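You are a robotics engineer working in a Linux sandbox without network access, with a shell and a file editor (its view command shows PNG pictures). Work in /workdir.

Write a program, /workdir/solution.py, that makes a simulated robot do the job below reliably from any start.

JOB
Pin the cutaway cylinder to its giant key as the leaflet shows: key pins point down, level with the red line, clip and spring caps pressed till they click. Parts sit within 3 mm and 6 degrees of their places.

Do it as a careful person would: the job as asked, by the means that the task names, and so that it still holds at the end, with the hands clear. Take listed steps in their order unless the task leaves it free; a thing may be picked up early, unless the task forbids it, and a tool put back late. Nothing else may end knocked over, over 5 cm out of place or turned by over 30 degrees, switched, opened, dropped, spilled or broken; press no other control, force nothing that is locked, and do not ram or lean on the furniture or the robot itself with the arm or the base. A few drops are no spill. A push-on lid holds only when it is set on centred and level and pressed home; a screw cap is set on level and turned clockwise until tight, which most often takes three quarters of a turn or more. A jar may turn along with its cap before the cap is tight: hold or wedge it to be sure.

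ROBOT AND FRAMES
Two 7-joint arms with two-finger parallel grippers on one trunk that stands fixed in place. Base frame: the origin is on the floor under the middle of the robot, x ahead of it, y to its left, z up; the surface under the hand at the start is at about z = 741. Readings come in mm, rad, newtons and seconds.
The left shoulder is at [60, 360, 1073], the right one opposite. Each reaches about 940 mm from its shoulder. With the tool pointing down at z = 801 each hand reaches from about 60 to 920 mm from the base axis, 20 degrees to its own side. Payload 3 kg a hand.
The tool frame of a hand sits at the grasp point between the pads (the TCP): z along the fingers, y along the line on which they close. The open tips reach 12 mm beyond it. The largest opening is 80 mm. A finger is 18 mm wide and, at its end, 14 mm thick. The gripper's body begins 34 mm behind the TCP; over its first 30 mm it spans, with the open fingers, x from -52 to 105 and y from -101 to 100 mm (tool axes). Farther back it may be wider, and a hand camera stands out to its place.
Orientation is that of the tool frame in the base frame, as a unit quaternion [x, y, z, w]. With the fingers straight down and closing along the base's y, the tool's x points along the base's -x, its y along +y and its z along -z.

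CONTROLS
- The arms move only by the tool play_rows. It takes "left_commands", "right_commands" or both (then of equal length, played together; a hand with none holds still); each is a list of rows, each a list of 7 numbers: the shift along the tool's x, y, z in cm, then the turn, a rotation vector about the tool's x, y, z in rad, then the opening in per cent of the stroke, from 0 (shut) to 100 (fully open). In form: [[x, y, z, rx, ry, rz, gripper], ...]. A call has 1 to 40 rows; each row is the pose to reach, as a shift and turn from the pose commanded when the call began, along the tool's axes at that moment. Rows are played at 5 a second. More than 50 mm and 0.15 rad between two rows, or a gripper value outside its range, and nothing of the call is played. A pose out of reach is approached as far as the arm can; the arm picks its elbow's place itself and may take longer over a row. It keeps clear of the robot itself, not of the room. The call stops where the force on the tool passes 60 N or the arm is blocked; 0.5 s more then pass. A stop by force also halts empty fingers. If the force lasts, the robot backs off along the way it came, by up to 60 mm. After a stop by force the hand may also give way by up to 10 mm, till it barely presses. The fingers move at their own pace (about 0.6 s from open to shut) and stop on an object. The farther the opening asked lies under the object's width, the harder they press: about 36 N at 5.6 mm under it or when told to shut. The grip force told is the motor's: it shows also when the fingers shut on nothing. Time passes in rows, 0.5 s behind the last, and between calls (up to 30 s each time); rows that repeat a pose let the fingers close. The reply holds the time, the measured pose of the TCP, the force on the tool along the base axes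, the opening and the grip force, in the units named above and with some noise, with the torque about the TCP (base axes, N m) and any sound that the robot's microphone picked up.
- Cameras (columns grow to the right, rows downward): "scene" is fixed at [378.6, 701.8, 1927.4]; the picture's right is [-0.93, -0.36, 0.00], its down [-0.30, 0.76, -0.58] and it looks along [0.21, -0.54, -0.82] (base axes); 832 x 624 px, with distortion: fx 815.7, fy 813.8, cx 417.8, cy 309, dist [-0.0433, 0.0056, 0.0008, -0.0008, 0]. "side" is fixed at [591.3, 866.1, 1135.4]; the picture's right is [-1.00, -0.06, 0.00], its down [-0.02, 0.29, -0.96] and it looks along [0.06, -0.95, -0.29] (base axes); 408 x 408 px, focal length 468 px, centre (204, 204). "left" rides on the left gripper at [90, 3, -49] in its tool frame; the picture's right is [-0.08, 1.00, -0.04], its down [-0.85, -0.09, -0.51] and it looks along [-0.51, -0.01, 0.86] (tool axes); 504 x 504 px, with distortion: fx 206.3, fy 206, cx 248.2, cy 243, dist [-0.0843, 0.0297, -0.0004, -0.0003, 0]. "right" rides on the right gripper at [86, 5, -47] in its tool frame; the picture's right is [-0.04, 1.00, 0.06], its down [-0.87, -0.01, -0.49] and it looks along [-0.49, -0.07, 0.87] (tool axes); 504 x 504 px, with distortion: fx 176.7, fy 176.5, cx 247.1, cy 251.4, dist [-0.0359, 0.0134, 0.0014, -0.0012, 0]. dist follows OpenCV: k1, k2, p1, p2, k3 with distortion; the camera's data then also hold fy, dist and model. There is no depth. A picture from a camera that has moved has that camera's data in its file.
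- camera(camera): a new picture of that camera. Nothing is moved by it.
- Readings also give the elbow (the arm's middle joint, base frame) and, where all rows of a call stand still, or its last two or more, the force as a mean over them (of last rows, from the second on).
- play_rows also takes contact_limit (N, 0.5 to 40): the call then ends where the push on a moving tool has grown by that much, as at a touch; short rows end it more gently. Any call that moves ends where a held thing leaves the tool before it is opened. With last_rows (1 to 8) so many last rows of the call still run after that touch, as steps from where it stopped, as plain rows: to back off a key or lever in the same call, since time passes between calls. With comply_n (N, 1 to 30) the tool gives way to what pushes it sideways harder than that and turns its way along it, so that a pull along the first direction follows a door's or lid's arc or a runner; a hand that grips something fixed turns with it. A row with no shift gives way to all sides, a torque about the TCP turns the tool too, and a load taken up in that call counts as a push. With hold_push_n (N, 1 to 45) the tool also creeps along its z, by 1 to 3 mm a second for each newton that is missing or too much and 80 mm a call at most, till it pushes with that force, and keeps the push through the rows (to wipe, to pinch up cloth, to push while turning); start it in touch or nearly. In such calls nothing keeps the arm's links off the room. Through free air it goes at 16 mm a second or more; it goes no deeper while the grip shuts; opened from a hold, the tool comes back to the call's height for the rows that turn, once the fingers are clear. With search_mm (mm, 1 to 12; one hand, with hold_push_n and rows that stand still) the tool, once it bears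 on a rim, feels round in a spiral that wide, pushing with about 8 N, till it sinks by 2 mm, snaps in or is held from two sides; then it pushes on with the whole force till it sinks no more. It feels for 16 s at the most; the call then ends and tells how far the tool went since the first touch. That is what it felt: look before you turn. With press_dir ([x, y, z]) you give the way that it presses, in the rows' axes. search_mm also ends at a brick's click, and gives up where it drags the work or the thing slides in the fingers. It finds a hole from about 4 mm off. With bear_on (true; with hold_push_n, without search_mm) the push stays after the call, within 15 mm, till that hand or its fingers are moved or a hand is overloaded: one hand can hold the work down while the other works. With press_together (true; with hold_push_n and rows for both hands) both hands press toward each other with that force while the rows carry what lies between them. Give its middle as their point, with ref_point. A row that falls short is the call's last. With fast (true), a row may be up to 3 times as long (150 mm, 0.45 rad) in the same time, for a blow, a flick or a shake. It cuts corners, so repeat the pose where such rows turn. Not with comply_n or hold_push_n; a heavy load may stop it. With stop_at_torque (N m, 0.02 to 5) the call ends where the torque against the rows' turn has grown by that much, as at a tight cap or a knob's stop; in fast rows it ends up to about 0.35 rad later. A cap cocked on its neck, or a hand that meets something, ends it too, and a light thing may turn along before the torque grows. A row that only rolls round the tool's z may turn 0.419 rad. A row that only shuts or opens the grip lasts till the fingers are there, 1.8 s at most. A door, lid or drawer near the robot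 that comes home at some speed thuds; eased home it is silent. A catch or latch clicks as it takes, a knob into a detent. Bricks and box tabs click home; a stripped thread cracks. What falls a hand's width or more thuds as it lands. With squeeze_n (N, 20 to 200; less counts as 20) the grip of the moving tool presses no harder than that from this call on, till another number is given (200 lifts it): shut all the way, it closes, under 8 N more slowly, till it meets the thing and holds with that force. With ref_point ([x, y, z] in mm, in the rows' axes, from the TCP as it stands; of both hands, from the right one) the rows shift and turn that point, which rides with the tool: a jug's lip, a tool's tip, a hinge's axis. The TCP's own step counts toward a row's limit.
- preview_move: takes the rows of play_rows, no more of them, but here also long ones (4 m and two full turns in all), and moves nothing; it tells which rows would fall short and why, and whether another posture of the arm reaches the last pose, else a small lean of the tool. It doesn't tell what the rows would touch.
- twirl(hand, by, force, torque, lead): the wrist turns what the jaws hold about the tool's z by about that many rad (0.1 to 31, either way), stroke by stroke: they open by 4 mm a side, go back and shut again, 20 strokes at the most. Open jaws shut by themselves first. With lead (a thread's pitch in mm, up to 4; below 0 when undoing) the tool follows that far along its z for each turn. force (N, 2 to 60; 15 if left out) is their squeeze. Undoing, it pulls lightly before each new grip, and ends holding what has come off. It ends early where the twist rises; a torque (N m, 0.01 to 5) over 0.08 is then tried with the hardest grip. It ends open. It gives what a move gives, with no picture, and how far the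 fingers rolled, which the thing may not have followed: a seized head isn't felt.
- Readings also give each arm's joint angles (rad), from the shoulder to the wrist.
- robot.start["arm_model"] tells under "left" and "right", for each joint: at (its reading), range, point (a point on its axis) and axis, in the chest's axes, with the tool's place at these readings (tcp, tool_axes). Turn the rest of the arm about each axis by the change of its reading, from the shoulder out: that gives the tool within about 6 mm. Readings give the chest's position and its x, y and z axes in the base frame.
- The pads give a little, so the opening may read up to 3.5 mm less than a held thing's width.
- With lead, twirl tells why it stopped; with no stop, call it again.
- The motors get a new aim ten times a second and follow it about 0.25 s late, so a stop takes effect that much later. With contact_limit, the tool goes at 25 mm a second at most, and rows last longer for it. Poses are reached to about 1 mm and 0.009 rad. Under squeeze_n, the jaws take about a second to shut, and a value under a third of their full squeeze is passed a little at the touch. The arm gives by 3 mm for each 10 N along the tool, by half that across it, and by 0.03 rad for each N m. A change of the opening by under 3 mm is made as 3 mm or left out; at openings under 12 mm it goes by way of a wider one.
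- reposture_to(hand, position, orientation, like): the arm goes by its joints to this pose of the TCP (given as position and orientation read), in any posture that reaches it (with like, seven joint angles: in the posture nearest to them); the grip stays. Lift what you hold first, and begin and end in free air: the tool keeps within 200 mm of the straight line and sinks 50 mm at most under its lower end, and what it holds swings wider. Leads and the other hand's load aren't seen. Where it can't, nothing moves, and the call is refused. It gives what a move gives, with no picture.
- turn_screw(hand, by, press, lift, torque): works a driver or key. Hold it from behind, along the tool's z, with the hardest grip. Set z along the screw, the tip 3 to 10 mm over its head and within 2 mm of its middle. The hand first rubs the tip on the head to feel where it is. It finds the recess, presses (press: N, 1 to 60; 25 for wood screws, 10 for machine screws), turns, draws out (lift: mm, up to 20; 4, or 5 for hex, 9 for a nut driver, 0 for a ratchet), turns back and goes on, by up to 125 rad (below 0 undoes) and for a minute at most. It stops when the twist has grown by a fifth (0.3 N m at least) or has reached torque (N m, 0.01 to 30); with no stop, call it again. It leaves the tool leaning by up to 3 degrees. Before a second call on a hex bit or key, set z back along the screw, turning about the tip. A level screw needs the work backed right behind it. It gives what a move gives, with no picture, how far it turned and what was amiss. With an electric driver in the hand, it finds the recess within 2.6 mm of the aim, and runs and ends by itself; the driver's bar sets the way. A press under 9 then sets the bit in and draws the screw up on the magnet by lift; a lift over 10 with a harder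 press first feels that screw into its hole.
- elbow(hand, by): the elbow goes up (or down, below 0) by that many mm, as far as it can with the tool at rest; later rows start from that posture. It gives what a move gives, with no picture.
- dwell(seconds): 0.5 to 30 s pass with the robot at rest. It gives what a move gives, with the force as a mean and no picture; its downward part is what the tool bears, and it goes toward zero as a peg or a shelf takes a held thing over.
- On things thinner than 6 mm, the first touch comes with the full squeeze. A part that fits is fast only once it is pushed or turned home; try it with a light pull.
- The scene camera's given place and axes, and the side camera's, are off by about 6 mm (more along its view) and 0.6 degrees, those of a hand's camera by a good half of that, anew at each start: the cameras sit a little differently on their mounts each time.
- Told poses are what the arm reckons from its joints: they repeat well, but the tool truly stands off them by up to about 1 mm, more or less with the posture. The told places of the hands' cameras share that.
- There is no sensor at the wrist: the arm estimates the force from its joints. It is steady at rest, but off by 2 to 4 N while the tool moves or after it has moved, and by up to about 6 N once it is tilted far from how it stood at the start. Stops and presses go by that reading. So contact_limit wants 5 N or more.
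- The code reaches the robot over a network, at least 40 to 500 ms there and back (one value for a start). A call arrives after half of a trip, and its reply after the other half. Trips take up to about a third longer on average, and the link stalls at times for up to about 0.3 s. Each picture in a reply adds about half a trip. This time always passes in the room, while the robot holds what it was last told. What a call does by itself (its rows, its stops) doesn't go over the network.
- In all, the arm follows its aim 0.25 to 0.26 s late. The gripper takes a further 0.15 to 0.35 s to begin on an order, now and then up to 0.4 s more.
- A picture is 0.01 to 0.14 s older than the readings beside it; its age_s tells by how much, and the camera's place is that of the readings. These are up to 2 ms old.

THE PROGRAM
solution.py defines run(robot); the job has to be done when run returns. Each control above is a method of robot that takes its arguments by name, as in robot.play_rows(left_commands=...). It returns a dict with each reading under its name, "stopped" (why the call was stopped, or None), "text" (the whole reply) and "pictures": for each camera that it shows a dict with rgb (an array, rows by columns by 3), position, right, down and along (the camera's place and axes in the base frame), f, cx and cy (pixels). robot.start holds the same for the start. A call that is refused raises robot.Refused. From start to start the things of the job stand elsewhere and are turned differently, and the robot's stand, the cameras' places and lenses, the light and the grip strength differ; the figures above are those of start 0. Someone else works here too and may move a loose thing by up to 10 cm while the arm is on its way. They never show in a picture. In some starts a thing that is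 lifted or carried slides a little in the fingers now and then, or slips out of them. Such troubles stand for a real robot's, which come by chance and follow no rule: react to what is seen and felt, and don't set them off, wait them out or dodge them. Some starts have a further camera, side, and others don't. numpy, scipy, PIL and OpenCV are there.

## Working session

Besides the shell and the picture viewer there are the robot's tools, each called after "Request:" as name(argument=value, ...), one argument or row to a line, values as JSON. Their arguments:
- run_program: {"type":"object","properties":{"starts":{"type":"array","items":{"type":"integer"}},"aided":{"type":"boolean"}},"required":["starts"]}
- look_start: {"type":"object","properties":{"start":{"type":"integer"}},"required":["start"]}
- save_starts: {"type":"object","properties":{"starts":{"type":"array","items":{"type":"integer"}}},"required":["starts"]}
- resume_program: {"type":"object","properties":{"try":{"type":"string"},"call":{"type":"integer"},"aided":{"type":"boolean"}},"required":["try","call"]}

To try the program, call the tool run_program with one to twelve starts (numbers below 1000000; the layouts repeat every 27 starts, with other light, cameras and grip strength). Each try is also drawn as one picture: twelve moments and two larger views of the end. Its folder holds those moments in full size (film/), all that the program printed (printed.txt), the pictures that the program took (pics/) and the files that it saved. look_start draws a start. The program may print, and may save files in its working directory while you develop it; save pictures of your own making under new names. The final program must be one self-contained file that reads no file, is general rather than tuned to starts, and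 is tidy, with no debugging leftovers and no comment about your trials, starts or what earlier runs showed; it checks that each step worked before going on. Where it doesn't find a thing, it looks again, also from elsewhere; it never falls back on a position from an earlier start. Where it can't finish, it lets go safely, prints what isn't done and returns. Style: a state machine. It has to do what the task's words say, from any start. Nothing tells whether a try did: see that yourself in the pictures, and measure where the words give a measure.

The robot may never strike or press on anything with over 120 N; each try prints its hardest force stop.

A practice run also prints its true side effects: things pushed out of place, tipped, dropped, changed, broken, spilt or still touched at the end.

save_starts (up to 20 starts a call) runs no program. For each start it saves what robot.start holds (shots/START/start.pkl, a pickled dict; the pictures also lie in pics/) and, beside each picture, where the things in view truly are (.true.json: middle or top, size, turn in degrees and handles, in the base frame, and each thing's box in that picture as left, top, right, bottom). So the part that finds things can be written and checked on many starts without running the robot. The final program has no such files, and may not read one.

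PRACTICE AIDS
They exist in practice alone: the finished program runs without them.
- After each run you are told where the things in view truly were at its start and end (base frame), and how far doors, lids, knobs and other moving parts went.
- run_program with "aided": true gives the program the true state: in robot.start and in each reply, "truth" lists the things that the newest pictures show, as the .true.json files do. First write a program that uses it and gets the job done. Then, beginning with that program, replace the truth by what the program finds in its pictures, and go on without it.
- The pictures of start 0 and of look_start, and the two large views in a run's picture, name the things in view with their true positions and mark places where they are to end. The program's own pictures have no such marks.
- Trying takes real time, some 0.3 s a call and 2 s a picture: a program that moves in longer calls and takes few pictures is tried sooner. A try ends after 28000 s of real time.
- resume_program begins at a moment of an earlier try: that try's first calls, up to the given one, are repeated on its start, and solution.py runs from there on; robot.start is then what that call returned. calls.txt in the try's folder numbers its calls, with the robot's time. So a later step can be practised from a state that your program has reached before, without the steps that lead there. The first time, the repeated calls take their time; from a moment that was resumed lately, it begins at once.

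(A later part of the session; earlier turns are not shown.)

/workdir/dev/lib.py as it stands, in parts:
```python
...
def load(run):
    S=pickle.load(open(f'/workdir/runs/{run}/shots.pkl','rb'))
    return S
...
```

```bash
cd /workdir && sed -n 1,400p src/40_job.py
```

```text
# ---------------------------------------------------------------- the bench

TRAVEL_HEIGHT = 205.0


class Bench:
    """The two arms, the cylinder as each of them sees it, and what stands around it."""

    def __init__(self, robot):
        self.robot = robot
        readings = dict(robot.start)
        self.left, self.right = Arm(robot, "left", readings), Arm(robot, "right", readings)
        self.arms = {"left": self.left, "right": self.right}
        self.housing = {}
        self.fixtures, self.parts = [], []

    def other(self, arm):
        return self.right if arm is self.left else self.left

    def look(self, arm):
        picture = self.robot.camera(camera=arm.side)["pictures"][arm.side]
        return View(picture, arm.mount, {a.side: (a.p, a.R, a.width) for a in self.arms.values()})

    def look_from(self, arm, place, yaw, lean):
        """Takes a picture with the open hand at a pose given in the cylinder's frame."""
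        H = self.housing[arm]
        R = attitude(H.yaw + yaw, lean)
        arm.opening = 80
        arm.move((arm.within_reach(H.p + H.R @ place, R), R))
        return self.look(arm)

    def travel(self, arm, p, R):
        """Goes up, across above everything, and down to the pose."""
        height = max(self.housing[arm].p[2] + TRAVEL_HEIGHT, p[2])
        arm.move(np.r_[arm.aim[:2], max(height, arm.aim[2])], (np.r_[p[:2], height], R), p)

    def park(self, arm):
        place = np.array([560.0, arm.sign * 360, 990])
        if np.linalg.norm(arm.p - place) > 10:
            arm.move(np.r_[arm.aim[:2], max(arm.aim[2], 950)], (place, attitude(0, 15)), step=45)

    def clearance(self, p, R, opening, ignore=None):
        """How near the hand at this pose comes to anything that stands on the table."""
        bodies = [self.housing[self.left], *self.fixtures, *(q.body for q in self.parts if q is not ignore)]
        points = np.vstack([b.p + b.scale * b.shape.points @ b.R.T for b in bodies])
        return hand_shape(opening, camera=True).distance((points - p) @ R)

    def find_housing(self, arm):
        for place, yaw in (((640, 20, 990), 0), ((600, 120, 1020), -20), ((600, -80, 1020), 20)):
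            arm.move((np.multiply(place, (1, arm.sign, 1)), attitude(arm.sign * yaw, 10)))
            self.housing[arm] = H = Body(housing_shape(), [750, 0, 741])
            shifts, turns = grid(span(120, 3), span(180, 3), span(12, 12)), [turn(Z, a) for a in span(16, 4)]
            if note("housing", search([self.look(arm)], H, shifts, turns, most=100)) > 0.4 and self.calibrate(arm):
                return True
        return False

    def calibrate(self, arm):
        """Fits the cylinder and the camera's mount together, to five views and the finger pads."""
        k, H = arm.sign, self.housing[arm]
        views = [self.look_from(arm, (x, k * y, z), -k * yaw, lean) for x, y, z, yaw, lean in (
            (-25, 20, 185, -20, 12), (-65, 0, 135, 0, 35), (-20, -25, 180, 15, 12),
            (-5, 70, 180, 50, 8), (-10, 135, 135, 75, 25))]
        mean = View({**views[-1].picture, "rgb": np.mean([v.picture["rgb"] for v in views], 0)}, arm.mount, {})
        pads = Body(hand_shape(arm.width), arm.p, arm.R)
        arm.mount[:] = 0
        search([mean], pads, grid(span(10, 1), span(10, 1), span(10, 1)))
        arm.mount[:3], pads.p = (arm.p - pads.p) @ mean.axes, arm.p
        search(views, H, grid(span(16, 2), span(10, 2), span(16, 2)), [turn(Z, a) for a in span(4.5, 1.5)],
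               blur=2.0, most=120)
        fit([*views, mean], {H: (10, 10, 10, 0, 0, 3, 0.04), pads: (0,) * 6}, reaches=(6, 4, 3, 2, 1.5, 1.5),
            calibrate=True, only={mean: [pads], **{v: [H] for v in views}})
        note("calib", (H.p, H.yaw, H.scale, H.support, pads.support, arm.mount[:3]))
        return H.support > 0.55 and pads.support > 0.5 and abs(H.scale - 1) < 0.1

    def find_rack(self, arm, x, y, height):
        """Looks for a rack round that place; gives it, the views, and how like each kind its five parts are."""
        H = self.housing[arm]
        for back, up, side, wide in ((18, 100, 35, 10), (-10, 125, 55, 40), (-20, 150, 25, 110)):
            views = [self.look_from(arm, (x + back, y + k * side, up), -k * 12, 12 if x < 50 else 18)
                     for k in (arm.sign, -arm.sign)]
            rack = Body(rack_shape(), H.p + H.R @ [x, y, height * H.scale], H.R, H.scale)
            search(views, rack, grid(span(wide, 1), span(wide, 1), [0]), [turn(Z, a) for a in span(wide / 10, 1)])
            shifts, bodies = grid(span(4, 0.5), span(6, 0.5), [0]), {}
            for slot, kind in itertools.product(range(5), LENGTH):
                top = rack.at(0, (slot - 2) * RACK_PITCH, RACK_FLOOR - height + LENGTH[kind])
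                bodies[slot, kind] = Body(pin_shape(kind), top, rack.R, rack.scale)
            scores = np.array([matches(views, b, shifts, [rack]) for b in bodies.values()])
            shift = shifts[scores.reshape(5, len(LENGTH), -1).max(1).sum(0).argmax()]
            face = grid(span(3, 1.5), span(3, 1.5), [0, -2]) + rack.R @ shift
            likeness = (scores[:, abs(shifts - shift).max(1) < 1.6].max(1)
                        - [2 * off_colour(views, b.p + face, kind) for (_, kind), b in bodies.items()]).reshape(5, -1)
            if np.median(note("rack", likeness.max(1))) > 0.33:
                rack.p = rack.p + rack.R @ shift
                return rack, views, likeness
        return None


# ---------------------------------------------------------------- the parts

class Part:
    """A part of the kit. Its methods are the states of its fitting; each tells whether it worked."""

    def __init__(self, bench, name, arm, body):
        self.bench, self.name, self.arm, self.body = bench, name, arm, body
        self.held = None

    @property
    def H(self):
        return self.bench.housing[self.arm]

    @property
    def watcher(self):
        return self.bench.other(self.arm)

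    def close_on(self, p, R, opening, thickness):
        """Comes down on the part and grips it; backs off open if the fingers don't find it."""
        arm = self.arm
        arm.opening = opening
        arm.move((p + 40 * Z, R), rest=2)
        arm.move(p + 12 * Z, step=10, rest=0)
        if arm.move(p, step=4, contact_limit=12):
            arm.settle(p, 0.5, [Z])
            if arm.grip(thickness * self.body.scale):
                self.held = Body(self.body.shape, (self.body.p - arm.p) @ R * [1, 0, 1], R.T @ self.body.R,
                                 self.body.scale, arm.side)
                return True
            arm.set_opening(opening)
        arm.move(p + 45 * Z, step=10)
        return False

    def gauge(self, place, yaw, lean, across):
        """Measures with both cameras how the part sits in the fingers, which close along its axis across.

        Gives the cylinder as these pictures show it, or None if they don't show the part.
        """
        views = [self.bench.look_from(self.watcher, place, yaw, lean), self.bench.look(self.arm)]
        views[0].slack = 1.5
        H, held = Body(self.H.shape, self.H.p, self.H.R, self.H.scale), self.held
        placed = [q.body for q in self.bench.parts if q is not self]
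        before = held.p, held.R
        fit(views, {H: (0.4, 0.4, 0.4, 0, 0, 0.1), held: (*(1.5 - 1.4 * across), *(0.05 + 2 * across))}, placed)
        note("gauge", (held.support, H.support, (H.p - self.H.p) @ H.R, (held.p - before[0]) @ before[1],
                       np.degrees(rotvec(before[1].T @ held.R))))
        return H

    def push_home(self, top, R):
        """Presses with the shut fingertips till the part clicks; top is where its top belongs."""
        arm, home = self.arm, top - low_corner(R)
        arm.opening = 0
        arm.move((np.r_[home[:2], arm.aim[2]], R), home + 14 * Z, step=15, rest=2)
        arm.move(home + 5 * Z, step=3, contact_limit=10)
        for _ in range(6):
            arm.move(arm.aim - 7 * Z + arm.force * [0.15, 0.15, 0], step=1, rest=2, touching=True)
            if (arm.clicked and arm.force[2] > 12) or arm.force[2] > 46 or arm.p[2] < home[2] - 4:
                break
        proud = note("proud", (arm.p[2] - home[2], arm.force))[0]
        arm.move(home + 25 * Z, step=10)
        return arm.clicked and abs(proud) < 2.8

    def seek(self):
        for x, y in ((-60, 250), (-60, 0), (100, 250), (100, 0), (-200, 100)):
            self.bench.look_from(self.arm, (x, self.arm.sign * y, 230), 0, 0)
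        return False

    def press(self):
        return True


class Clip(Part):
    HOME = (111, 220, 30.6)

    def __init__(self, bench):
        H = bench.housing[bench.left]
        super().__init__(bench, "clip", bench.left, Body(clip_shape(), H.p + H.R @ self.HOME, H.R, H.scale))
        self.holder = Body(holder_shape(), self.body.p, H.R, H.scale)
        bench.fixtures.append(self.holder)

    def locate(self):
        self.bench.park(self.watcher)
        views = [self.bench.look_from(self.arm, *pose) for pose in (((80, 190, 125), 10, 20), ((80, 255, 115), -50, 30))]
        score = search(views, self.body, grid(span(10, 1), span(10, 1), span(4, 1)), others=[self.holder])
        fit(views, {self.body: (3, 3, 3, 0.3, 2, 0.3)}, [self.holder])
        note("clip", (score, self.body.support, (self.body.p - self.H.p) @ self.H.R))
        return score > 0.35 and self.body.support > 0.4

    def pick(self):
        R = attitude(self.body.yaw, 30)
        p = self.body.at(-8.2, 0, 22.0) - R @ [-FINGER_HALF, 0, FINGER_TIP]
        if not self.close_on(p, R, 24, 5.2):
            return False
        self.arm.move(p + 45 * Z, step=8)
        return True

    def pose(self, y, height, yaw=0):
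        R = turn(Z, yaw) @ self.H.R @ self.held.R.T
        return self.H.at(0, y, AXIS + height) - R @ self.held.p, R

    def align(self):
        self.bench.travel(self.arm, *self.pose(GROOVE_Y, 112, -60))
        seen = self.gauge((-120, GROOVE_Y - 65, 135), 30, 33, Y)
        self.bench.park(self.watcher)
        return seen is not None

    def insert(self):
        arm = self.arm
        arm.clicked = False
        p, R = self.pose(GROOVE_Y, 0)
        finger = (p + R @ [-FINGER_HALF, 0, FINGER_TIP] - self.H.p) @ self.H.R @ X
        self.held.p = self.held.p + max(0, finger - CUT_X + 1.5) * self.held.R @ X
        arm.move(self.pose(GROOVE_Y + 5, 112), self.pose(GROOVE_Y + 4, 70), step=15)
        for aside in (0.2, 0.9, -0.5, 1.6, -1.2):
            if not arm.move(self.pose(GROOVE_Y + 3, 50), self.pose(GROOVE_Y + aside, 46), step=5, contact_limit=10):
                break
            arm.settle(self.pose(GROOVE_Y + aside, 46)[0], axes=[Y])
            arm.move(self.pose(GROOVE_Y + aside, 22), step=3, contact_limit=6)
            if note("clip height", arm.p[2] - self.pose(GROOVE_Y, 0)[0][2]) < 32:
                arm.set_opening(16)
                arm.move(arm.aim - 40 * arm.R @ Z)
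                return True
        arm.move(self.pose(GROOVE_Y + 5, 112), step=10)
        return False

    def press(self):
        R = attitude(self.H.yaw - 90, 15)
        edge = R @ [-FINGER_HALF, 0, FINGER_TIP]
        top = self.H.at(0, END + 1.2, AXIS + CLIP_TOP)
        self.arm.opening = 0
        self.arm.move((top - edge + 42 * Z + 15 * self.H.R @ Y, R))
        return self.push_home(top - edge + low_corner(R), R)

    def check(self):
        H = self.H
        self.arm.move(self.arm.aim + 25 * H.R @ Y)
        view = self.bench.look_from(self.arm, (-15, 135, 125), -75, 22)
        self.body.p, self.body.R = H.at(0, GROOVE_Y, AXIS), H.R
        fit([view], {self.body: (1, 0.1, 1, 0, 5, 0)}, [H])
        note("clip seat", (self.body.support, (self.body.p - H.p) @ H.R, np.degrees(rotvec(H.R.T @ self.body.R))))
        return self.body.support > 0.35


class Key(Part):
    HOME = (-80, -314, 35.6)

    def __init__(self, bench):
        H = bench.housing[bench.right]
        super().__init__(bench, "key", bench.right, Body(key_shape(), H.p + H.R @ self.HOME, H.R, H.scale))
        self.cradle = Body(cradle_shape(), self.body.p, H.R, H.scale)
        bench.fixtures.append(self.cradle)
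        self.cuts = None

    def locate(self):
        self.bench.park(self.watcher)
        views = [self.bench.look_from(self.arm, *pose) for pose in (
            ((-75, -250, 130), 0, 8), ((-130, -250, 80), 0, 38), ((-90, -320, 110), 15, 15))]
        key = self.body
        score = search(views, key, grid(span(10, 1), span(10, 1), span(4, 1)), others=[self.cradle])
        fit(views, {key: (3, 3, 3, 1, 0.3, 0.5)}, [self.cradle])
        note("key", (score, key.support, (key.p - self.H.p) @ self.H.R))
        if score < 0.3 or key.support < 0.45:
            return False
        if self.cuts is None:
            near = grid([0], span(1, 0.5), span(1, 0.5))
            scores = {cuts: matches(views, Body(key_shape(cuts, outline=False), key.p, key.R, key.scale), near).max()
                      for cuts in itertools.permutations(KEY_PINS)}
            self.cuts = max(scores, key=scores.get)
            note("cuts", (self.cuts, sorted(scores.values())[-2:]))
            key.shape = key_shape(self.cuts)
        return True

    def pick(self):
        p, R = self.body.at(0, -35, 4), attitude(self.body.yaw + 90, 30)
        self.arm.move((p + 70 * Z, R))
        if not self.close_on(p, R, 30, 5.0):
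            return False
        self.arm.move(p + 35 * Z, step=7)
        return True

    def pose(self, depth, aside=0.0, up=0.0):
        R = self.H.R @ self.held.R.T
        return self.H.at(aside, depth - END - KEY_TIP, KEYWAY_Z + up) - R @ self.held.p, R

    def depth(self):
        return (self.arm.p - self.pose(0)[0]) @ self.H.R @ Y / self.H.scale

    def align(self):
        self.arm.move(self.pose(-14, 0, 22), self.pose(-14, 0, 5), step=20)
        seen = self.gauge((-105, -100, 115), -22, 32, X)
        self.bench.park(self.watcher)
        return seen is not None

    def insert(self):
        arm = self.arm
        for aside in (0, 0.7, -0.7, 1.4, -1.4, 2.1, -2.1, 2.8, -2.8):
            arm.move(self.pose(-4, aside), step=4)
            arm.settle(self.pose(-4, aside)[0], axes=(X, Z))
            arm.move(self.pose(9, aside), step=1.5, contact_limit=7)
            if note("key depth", self.depth()) > 5:
                break
        else:
            return False
        for depth, limit in ((70, 12), (KEY_TIP + 6, 12), (KEY_TIP + 6, 25), (KEY_TIP + 8, 40)):
            arm.move(self.pose(depth), step=5, contact_limit=limit)
            if note("key depth", self.depth()) > KEY_TIP - 1.8:
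                arm.set_opening(24)
                arm.move(arm.aim - 60 * arm.R @ Z, step=15)
                return True
        arm.move(self.pose(-14), step=8)
        return False

    def check(self):
        H = self.H
        view = self.bench.look_from(self.arm, (-60, -100, 135), 10, 25)
        self.body.p, self.body.R = H.at(0, -END, KEYWAY_Z), H.R
        search([view], self.body, grid([0], np.arange(-12, 2, 0.5), span(1, 0.5)), others=[H])
        fit([view], {self.body: (0.1, 2, 1, 1, 0, 0)}, [H])
        gap = np.linalg.norm(self.body.p - H.at(0, -END, KEYWAY_Z))
        note("key seat", (self.body.support, (self.body.p - H.p) @ H.R / H.scale))
        return gap < 2.5


class Pin(Part):
    """A key pin, a driver pin or a spring cap."""

    FEELERS = ((0, 0), (-1, 0), (1, 0), (0, 1), (0, -1), (-1, 1), (1, -1), (1, 1), (-1, -1), (-2, 0), (2, 0))

    def __init__(self, bench, kind, arm, body, rack):
        name = {"cap": "spring cap", "driver": "driver pin"}.get(kind, f"{kind} key pin")
        super().__init__(bench, name, arm, body)
        self.kind, self.rack = kind, rack
        self.bore = self.mouth = self.grasp = None
        self.thickness = 2 * (CAP_R if kind == "cap" else PIN_R)
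        self.opening = self.thickness + 11

    def plan_grasp(self):
        """The least lean that reaches both the part and its bore, and a turn that clears its neighbours."""
        arm, H, top = self.arm, self.H, self.body.p
        bore = H.at(0, self.bore, TOP + 12)
        lean = next((a for a in range(3, 36) if max(arm.stretch(bore, attitude(H.yaw - arm.sign * 60, a - 3)),
                                                    arm.stretch(top, attitude(H.yaw, a))) < EASY_REACH), 36)
        p = top - Z * (min(9, top[2] - self.rack.p[2] - 0.3) + low_corner(attitude(0, lean))[2])

        def merit(R):
            return min(self.bench.clearance(p, R, self.opening, self), 4) - 9 * (arm.stretch(p, R) > EASY_REACH + 3)

        R = max((attitude(self.rack.yaw - arm.sign * a, lean) for a in (0, 13, -13, 35, 50, 60, 70)), key=merit)
        note("grasp", (lean, Body(None, p, R).yaw - H.yaw, merit(R)))
        return p, R

    def locate(self):
        self.bench.park(self.watcher)
        p, R = self.grasp = self.plan_grasp()
        self.arm.opening = 50
        for offset in ((0, 0, 50), (-15, 20 * self.arm.sign, 70)):
            self.bench.travel(self.arm, p + offset, R)
            view = self.bench.look(self.arm)
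            score = matches([view], self.body, grid(span(2, 0.5), span(2, 0.5), [0]), [self.rack]).max()
            if note("there", score) > 0.27:
                return True
        return False

    def pick(self):
        p, R = self.grasp
        self.body.R = turn(Z, Body(None, p, R).yaw)
        if not self.close_on(p, R, self.opening, self.thickness):
            return False
        self.arm.move(p + 28 * Z, step=6, rest=0)
        return True

    def pose(self, height, aside=(0, 0)):
        """The hand's pose that holds the part upright with its lower end this high over the bore."""
        upright = turn(Z, self.H.yaw - self.arm.sign * 60)
        R = upright @ self.held.R.T
        return self.mouth + upright @ [*aside, height] - R @ self.held.at(z=-LENGTH[self.kind]), R

    def align(self):
        k = self.arm.sign
        self.mouth = self.H.at(0, self.bore, TOP)
        self.bench.travel(self.arm, *self.pose(16))
        seen = self.gauge((-104, self.bore - k * 60, 125), k * 30, 35, Y)
        if seen:
            self.mouth = seen.at(0, self.bore, TOP)
        return seen is not None

    def insert(self):
        arm = self.arm
        arm.clicked = False
        level, R = self.pose(0)
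        deepest = self.mouth[2] + (5.5 if self.kind == "cap" else 1.5) - (level + low_corner(R))[2]
        entry = -5 - (PIN_POINT if self.kind in KEY_PINS else 0)
        for aside in self.FEELERS:
            arm.move(self.pose(2, aside), step=5)
            arm.settle(self.pose(2, aside)[0])
            arm.move(self.pose(entry, aside), step=1.5, contact_limit=10)
            if note("entry", (aside, (arm.p - level) @ R @ self.held.R))[1][2] < entry + 2.2:
                arm.move(self.pose(deepest, aside), step=4, contact_limit=12)
                note("deep", (arm.p[2] - level[2], deepest))
                arm.set_opening(arm.width + 7)
                arm.move(arm.aim + 30 * Z, step=10)
```

```bash
cd /workdir && sed -n 400,520p src/40_job.py; cat dev/hook.py dev/full.py dev/lib.py dev/mk.sh dev/brief.sh dev/odd.sh dev/mont.py dev/stats.py
```

```text
                arm.move(arm.aim + 30 * Z, step=10)
                return True
        return False

    def press(self):
        if self.kind != "cap":
            return True
        top = self.H.at(0, self.bore, TOP + CAP_HEAD)
        attitudes = [attitude(self.H.yaw - self.arm.sign * 60, lean) for lean in range(5, 40)]
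        R = next((R for R in attitudes if self.arm.stretch(top - low_corner(R) - 30 * Z, R) < EASY_REACH), attitudes[-1])
        return self.push_home(top, R)

    def check(self):
        H = self.H
        top = {"cap": TOP + CAP_HEAD, "driver": SHEAR + LENGTH["driver"]}.get(self.kind, SHEAR)
        self.body.p, self.body.R = H.at(0, self.bore, top), H.R
        view = self.bench.look(self.watcher)
        W = self.bench.housing[self.watcher]
        points = np.array([W.at(-6, self.bore + y, top - z) for y in (-1.5, 0, 1.5) for z in range(3, 11)])
        note("colour", off_colour([view], points, self.kind))
        return True


# ---------------------------------------------------------------- the job

# The racks' places in the kit, where each is looked for first: hand, x, y and height.
RACKS = (("left", -60, 248, 18), ("left", 25, 248, 14.6), ("right", 85, -271.5, 21.8))

# For each state, the next one when it has worked and when it has not.
STATES = {
    "survey": ("choose", "stop"),
    "choose": ("locate", "stop"),
    "locate": ("pick", "seek"),
    "seek": ("pick", "stop"),
    "pick": ("align", "locate"),
    "align": ("insert", "align"),
    "insert": ("press", "align"),
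    "press": ("check", "press"),
    "check": ("choose", "stop"),
}
MOST_VISITS = 4


class Job:
    def __init__(self, robot):
        self.bench = Bench(robot)
        self.part, self.done, self.visits = None, [], Counter()

    def survey(self):
        """Finds the cylinder and the racks, and tells the fifteen pins and caps apart."""
        bench, racks = self.bench, []
        for arm in (bench.right, bench.left):
            bench.park(bench.other(arm))
            if not bench.find_housing(arm):
                return False
            for side, *place in RACKS:
                if side == arm.side:
                    found = bench.find_rack(arm, *place)
                    if found is None:
                        return False
                    racks.append((arm, place[2], *found))
        wanted = [*KEY_PINS, *["driver", "cap"] * 5]
        likeness = np.vstack([rack[-1] for rack in racks])[:, [list(LENGTH).index(kind) for kind in wanted]]
        kinds = np.array(wanted)[linear_sum_assignment(-likeness)[1]].reshape(-1, 5).tolist()
        for (arm, height, rack, views, _), row in zip(racks, kinds):
            pins = Body(Shape(1.5), rack.p, rack.R, rack.scale)
            tops = [np.array([0, (i - 2) * RACK_PITCH, RACK_FLOOR - height + LENGTH[k]]) for i, k in enumerate(row)]
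            for kind, top in zip(row, tops):
                pins.shape.pin(kind, top)
            fit(views, {pins: (2, 2, 0.3, 0, 0, 0.5)}, [rack])
            rack.p, rack.R = pins.p, pins.R
            note("rack", (row, pins.support, (rack.p - bench.housing[arm].p) @ bench.housing[arm].R, rack.yaw - bench.housing[arm].yaw))
            bench.parts += [Pin(bench, kind, arm, Body(pin_shape(kind), rack.at(*top), rack.R, rack.scale), rack)
                            for kind, top in zip(row, tops)]
        self.clip, self.key = Clip(bench), Key(bench)
        bench.parts += [self.clip, self.key]
        return True

    def choose(self):
        """Takes the next part in the leaflet's order; False once all are in."""
        if self.part:
            self.done.append(self.part)
        self.visits.clear()
        waiting = [part for part in self.bench.parts if part not in self.done]
        pins = [part for part in waiting if isinstance(part, Pin)]
        pins.sort(key=lambda pin: {"driver": 1, "cap": 2}.get(pin.kind, 0))
        self.part = part = next((p for p in (self.clip, self.key, *pins) if p in waiting), None)
        if part in pins:
            if part.kind in KEY_PINS:
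                part.bore = BORES[self.key.cuts.index(part.kind)]
            else:
                taken = [p.bore for p in self.done if p.name == part.name]
                part.bore = max((y for y in BORES if y not in taken), key=lambda y: y * part.arm.sign)
        return part is not None

    def run(self):
        state = "survey"
        while state != "stop" and self.visits[state] < MOST_VISITS:
            self.visits[state] += 1
            action = getattr(self if state in ("survey", "choose") else self.part, state)
            try:
                state = STATES[state][0 if note_state(self, state, action) else 1]
            except Blocked:
                note("BLOCKED", state)
                state = STATES[state][1]
            except Slipped:
                note("SLIPPED", state)
                state = "locate"
        self.finish()

    def finish(self):
        for arm in self.bench.arms.values():
            self.bench.park(arm)
        missing = [part.name for part in self.bench.parts if part not in self.done]
        print("Not done: " + ", ".join(missing) if missing else "All done")


import pickle
np.set_printoptions(precision=2, suppress=True, linewidth=200, legacy='1.25')
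SHOTS = []
JOB = []
CALLS = [0]
def _fmt(v):
    if isinstance(v, (tuple, list)): return ' '.join(_fmt(x) for x in v)
    if isinstance(v, (float, np.floating)): return f'{v:.2f}'
    if isinstance(v, np.ndarray): return '[' + ' '.join(f'{x:.2f}' for x in v.ravel()) + ']'
    return str(v)
def note(label, value):
    print(label, _fmt(value)); return value
def note_state(job, state, action):
    JOB[:] = [job]
    if state == 'locate': print('=====', job.part.name, job.part.arm.side, getattr(job.part, 'bore', ''), 'call', CALLS[0], 'shot', len(SHOTS))
    r = action()
    if not r and state != 'choose': print('FAILED', state, 'call', CALLS[0], 'shot', len(SHOTS))
    return r
_look = Bench.look
def _look2(self, arm):
    import sys
    v = _look(self, arm); CALLS[0] += 1
    f = sys._getframe(1); names = []
    while f and len(names) < 3:
        names.append(f.f_code.co_name); f = f.f_back
    part = JOB[0].part if JOB else None
    info = None
    if part is not None:
        info = dict(name=part.name, kind=getattr(part, 'kind', part.name), side=part.arm.side, bore=getattr(part, 'bore', None), body=(part.body.p.copy(), part.body.R.copy()),
                    held=part.held and (part.held.p.copy(), part.held.R.copy()))
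    SHOTS.append({**v.picture, 'cam': arm.side, 'tools': v.tools, 'mount': arm.mount.copy(), 'tag': '/'.join(names), 'part': info,
                  'parts': [(getattr(q, 'kind', q.name), q.body.p.copy(), q.body.R.copy()) for q in self.parts if q is not part],
                  'H': {a.side: (h.p.copy(), h.R.copy(), h.scale) for a, h in self.housing.items()}})
    print('  shot', len(SHOTS) - 1, arm.side)
    return v
Bench.look = _look2
_play = Arm.play
def _play2(self, poses, **o):
    goal = poses[-1]
    try:
        return _play(self, poses, **o)
    finally:
        r = self.readings; CALLS[0] += (len(poses) + 39) // 40
        extra = [l for l in r['text'].split('\n') if not l.startswith(('left_', 'right_', 'chest', 'clock', 'left joints', 'right joints', 'truth', 'stops so far'))]
        extra = [l.replace("the force on the tool changed by as much as was asked; the commanded pose now lies on the row's line, as far along as the tool got", 'TOUCH') for l in extra]
        H = JOB[0].bench.housing.get(self) if JOB else None; loc = (self.p - H.p) @ H.R if H else self.p
        print(f"  [{r['clock']}] {self.side[0]} at", _fmt(loc), 'err', _fmt(self.p - goal[0]), _fmt(np.degrees(rotvec(self.R @ goal[1].T))), 'f', self.force, 'w', self.width, o.get('contact_limit', ''), *extra)
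        odd = [l for l in extra if 'TOUCH' not in l and l != 'heard: snap']
        if odd or (not o and np.linalg.norm(self.p - goal[0]) > 3): print('ODD', self.side, _fmt(loc), _fmt(self.p - goal[0]), *odd)
Arm.play = _play2
def run(robot):
    import contextlib
    try:
        with open('log.txt', 'w', buffering=1) as f, contextlib.redirect_stdout(f):
            main(robot)
    finally:
        pickle.dump(SHOTS, open('shots.pkl', 'wb'))
def main(robot):
    Job(robot).run()
import sys,glob,pickle,json,time
sys.path.insert(0,'/workdir/dev')
for f in sorted(glob.glob('/workdir/src/*.py')): exec(compile(open(f).read(),f,'exec'))
from mont import mont
from PIL import Image, ImageDraw
np.set_printoptions(precision=2,suppress=True,linewidth=200)
def tool_of(p,start):
    cam=p['cam'];q=start['pictures'][cam]
    M=lambda p:np.array([p['right'],p['down'],p['along']]).T
    T=M(p)@M(q).T; u,_,vt=np.linalg.svd(T);T=u@vt
    return {cam:(p['position']+T@(np.array(start[cam+'_position'])-q['position']),T@Rotation.from_quat(start[cam+'_orientation']).as_matrix(),80.)}
def overlay(view,bodies,others=(),z=3,pad=15,size=None):
    pts=[]
    for b in bodies:
        P,W=view.edges(b); P=P[view.sees(P,[*bodies,*others],b)]; pts.append(view.project(P))
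    pts=np.vstack(pts)
    if not len(pts): return Image.new('RGB',(50,50))
    lo=np.maximum(pts.min(0).astype(int)-pad,0);hi=pts.max(0).astype(int)+pad
    im=np.clip(view.rgb[lo[1]:hi[1],lo[0]:hi[0]]*1.3,0,255).astype(np.uint8)
    if size: z=min(size[0]/im.shape[1],size[1]/im.shape[0])
    im=Image.fromarray(cv2.resize(im,None,fx=z,fy=z,interpolation=cv2.INTER_CUBIC));d=ImageDraw.Draw(im)
    for u,v in (pts-lo+.5)*z-.5: d.rectangle([round(u-.5),round(v-.5),round(u+.5),round(v+.5)],fill=(0,255,255))
    return im.rotate(180) if view.rgb.shape[0]==584 else im
def ortho(view,o,eu,ev,ur,vr,res=5,grid=10,gain=1.3):
    import geo
    class C: rgb=view.rgb; proj=staticmethod(view.project)
    return geo.ortho(C,o,eu,ev,ur,vr,res,grid,gain)
def truth(s):
    seen={}
    for f in glob.glob(f'/workdir/shots/{s%27}/pics/*.true.json'):
        for t in json.load(open(f))['things']: seen[(t['name'],tuple(t['centre']))]=t
    return list(seen.values())
def load(run):
    S=pickle.load(open(f'/workdir/runs/{run}/shots.pkl','rb'))
    return S
def mkview(p): 
    v=View(p,p['mount'].copy(),p['tools']); v.picture=p; return v
def mkH(p,side=None):
    a,b,c=p['H'][side or p['cam']]; return Body(housing_shape(),a,b,c)
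def shape_of(kind): return clip_shape() if kind=='clip' else key_shape(('red','green','blue','purple','yellow')) if kind=='key' else pin_shape(kind)
def mkheld(p):
    q=p['part']; return Body(shape_of(q['kind']),*q['held'],p['H'][q['side']][2],q['side'])
cd /workdir; cat src/*.py dev/hook.py dev/$1.py > solution.py; python3 dev/lint.py
grep -v '^  ' $1/log.txt | grep -Ev "${2:-^$}" | cut -c1-170 | awk '{printf "%s%s", ($1=="====="?"\n":" | "), $0}' | cut -c1-700 | head -40; echo
for d in "$@"; do echo "## $d"; grep -E '^(=====|ODD|FAILED|SLIPPED|BLOCKED|Not done|All done|entry)' $d/log.txt | grep -v '^entry 0 0' | awk '$1=="====="{h=$0;next}{if(h!="" && $1!="All"){print h;h=""};print "  " $0}' | cut -c1-175 | head -${N:-12}; done
import sys,pickle,numpy as np
from PIL import Image, ImageDraw
def mont(ims,out,cols=2,scale=2,labels=None):
    ims=[Image.fromarray(i) if isinstance(i,np.ndarray) else i for i in ims]
    ims=[i.resize((int(i.width*scale),int(i.height*scale)),Image.BICUBIC) for i in ims]
    w=max(i.width for i in ims);h=max(i.height for i in ims)
    W=Image.new('RGB',(w*min(cols,len(ims)),h*((len(ims)+cols-1)//cols)))
    for k,i in enumerate(ims):
        W.paste(i,(w*(k%cols),h*(k//cols)))
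        if labels: ImageDraw.Draw(W).text((w*(k%cols)+3,h*(k//cols)+3),str(labels[k]),fill=(255,255,0))
    W.save(out)
if __name__=='__main__':
    S=pickle.load(open(sys.argv[1]+'/shots.pkl','rb'))
    idx=eval(sys.argv[2]); cols=int(sys.argv[3]); sc=float(sys.argv[4])
    ims=[S[i]['rgb'][::-1,::-1][60:] if S[i]['cam'] in('left','right') else S[i]['rgb'] for i in idx]
    if len(sys.argv)>5:
        x0,y0,x1,y1=eval(sys.argv[5]); ims=[i[y0:y1,x0:x1] for i in ims]
    mont([np.ascontiguousarray(i) for i in ims],'v/m.png',cols,sc,[f"{i} {S[i]['tag']}" for i in idx])
import sys,re,numpy as np,collections
np.set_printoptions(precision=2,suppress=True,linewidth=200)
D=collections.defaultdict(list)
for d in sys.argv[1:]:
    h=''
    for l in open(d+'/log.txt'):
        if l.startswith('====='): h=l[6:].strip()
        m=re.match(r'([a-z ]+?) [\[\-\d]',l)
        if m and not l.startswith(' '):
            v=[float(x) for x in re.findall(r'-?\d+\.?\d*',l)]; k=m.group(1)
            if k.startswith(('rack ','cuts')): k=k[:4]+'*'
            if k in('gauge','there','colour','proud'): k+=' '+('keypin' if 'key pin' in h else h.split()[0])
            D[k].append(v)
            if k.startswith('gauge') and (v[0]<.5 or max(map(abs,v[5:8]))>3 or max(map(abs,v[8:11]))>3.6): print(d[5:],h,l.strip())
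for k,v in D.items():
    try:
        v=np.array(v); print(k,len(v),'min',v.min(0),'mean',v.mean(0),'max',v.max(0)) if v.shape[1]<6 else print(k,len(v),'mean',v.mean(0),'sd',v.std(0))
    except Exception as e: print(k,'ragged')
```

```bash
cd /workdir && ls runs | tail -20; ls runs/014_start102; sh dev/odd.sh runs/014_* | cut -c1-220 | head -60; ls shots | head -40
```

```text
007_start0
007_start14
007_start19
007_start6
008_start12
009_start0
010_start0
011_start3
011_start5
012_start3
012_start5
013_start3
014_start100
014_start101
014_start102
014_start103
014_start104
014_start105
014_start106
014_start107
calls.txt
film
film.png
log.txt
pics
printed.txt
shots.pkl
solution.py
## runs/014_start100
===== yellow key pin right -50.0 call 113 shot 33
  ODD right [85.05 -186.63 67.95] [-0.12 -0.61 0.11] stopped in row 5 (right hand): the held thing left the tool; the commanded pose is now the measured one
  SLIPPED pick
===== driver pin right -50.0 call 202 shot 50
  ODD right [23.33 -129.89 204.75] [14.26 -83.39 30.82] heard: thud stopped in row 13 (right hand): the held thing left the tool; the commanded pose is now the measured one
  SLIPPED align
===== driver pin right -50.0 call 211 shot 51
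  FAILED pick call 219 shot 52
===== driver pin right -50.0 call 219 shot 52
  FAILED pick call 228 shot 53
===== driver pin right -50.0 call 228 shot 53
  FAILED pick call 236 shot 54
## runs/014_start101
  All done
## runs/014_start102
===== spring cap left 50.0 call 390 shot 85
  ODD left [-17.20 103.79 203.99] [-17.89 51.66 14.21] heard: thud stopped in row 11 (left hand): the held thing left the tool; the commanded pose is now the measured one
  SLIPPED align
===== spring cap left 50.0 call 399 shot 86
  FAILED locate call 403 shot 88
  FAILED seek call 413 shot 93
  Not done: spring cap
## runs/014_start103
===== spring cap left 25.0 call 396 shot 85
  entry -1 0 [-1.65 0.08 -1.56]
  entry 1 0 [0.68 0.46 -0.26]
  entry 0 1 [-0.25 1.05 -0.76]
  entry 0 -1 [0.04 -0.79 -5.06]
  All done
## runs/014_start104
===== spring cap left 25.0 call 394 shot 85
  entry -1 0 [-1.70 -0.34 -4.99]
  All done
## runs/014_start105
  All done
## runs/014_start106
  All done
## runs/014_start107
  All done
0
1
10
11
12
13
14
15
16
17
18
19
2
20
21
22
23
24
25
26
27
28
3
4
5
54
6
7
8
9
```

View /workdir/start0/pics/000_scene.png

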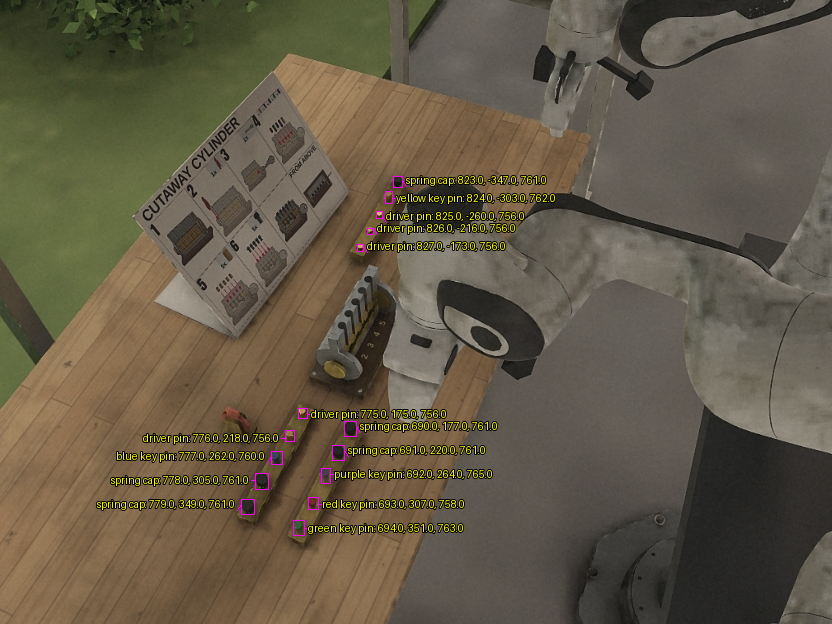

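```bash
cd /workdir && python3 dev/mont.py runs/014_start102 "[88,89,90,92]" 2 1.5 && cat shots/0/pics/000_scene.true.json | head -c 900; python3 - <<'E'
import pickle
s=pickle.load(open('/workdir/shots/0/start.pkl','rb'))
import numpy as np
np.set_printoptions(precision=2,suppress=True)
for k,v in s['arm_model']['left'].items(): print(k,np.array(v).tolist())
E
```

```text
{"time_s": 0.0, "things": [{"name": "giant key", "centre": [660.0, -253.0, 776.0], "size": [199.0, 5.0, 54.0], "yaw": -91.0, "tilt": 0, "foot_top_z": [749.0, 803.0]}, {"name": "red key pin", "centre": [693.0, 307.0, 758.0], "size": [13.0, 13.0, 26.0], "yaw": -91.0, "tilt": 0, "foot_top_z": [745.0, 771.0], "box": [308, 497, 318, 509]}, {"name": "driver pin", "centre": [826.0, -216.0, 756.0], "size": [13.0, 13.0, 23.0], "yaw": -91.0, "tilt": 0, "foot_top_z": [745.0, 767.0], "box": [367, 228, 373, 234]}, {"name": "green key pin", "centre": [694.0, 351.0, 763.0], "size": [13.0, 13.0, 38.0], "yaw": -91.0, "tilt": 0, "foot_top_z": [745.0, 782.0], "box": [293, 520, 304, 535]}, {"name": "driver pin", "centre": [775.0, 175.0, 756.0], "size": [13.0, 13.0, 23.0], "yaw": -91.0, "tilt": 0, "foot_top_z": [745.0, 767.0], "box": [298, 408, 307, 418]}, {"name": "blue key pin", "centre": [777.0, 262.0, 76at [0.21363, -0.15673, 0.0836, 2.1869, 0.01431, 1.11125, 0.2899]
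range [[-2.86234, 2.86234], [-1.72788, 1.72788], [-2.86234, 2.86234], [0.10472, 3.03687], [-2.86234, 2.86234], [-0.57596, 3.12414], [-3.64774, 2.07694]]
point [[60.0, 360.0, 0.0], [60.0, 360.0, 0.0], [11.8, 370.5, 312.1], [89.7, 346.5, 325.0], [454.2, 236.6, 228.5], [454.2, 236.6, 228.5], [538.5, 211.4, 121.4]]
axis [[0.0, 0.0, -1.0], [0.212, 0.9773, 0.0], [0.1525, -0.0331, -0.9877], [0.2919, 0.9564, 0.013], [-0.8587, 0.2561, 0.4438], [0.2859, 0.9583, 0.0002], [0.0003, -0.0003, 1.0]]
slides [False, False, False, False, False, False, False]
tcp [538.5, 211.5, 21.4]
tool_axes [[-1.0, 0.0, 0.0003], [0.0, 1.0, 0.0003], [-0.0003, 0.0003, -1.0]]
```

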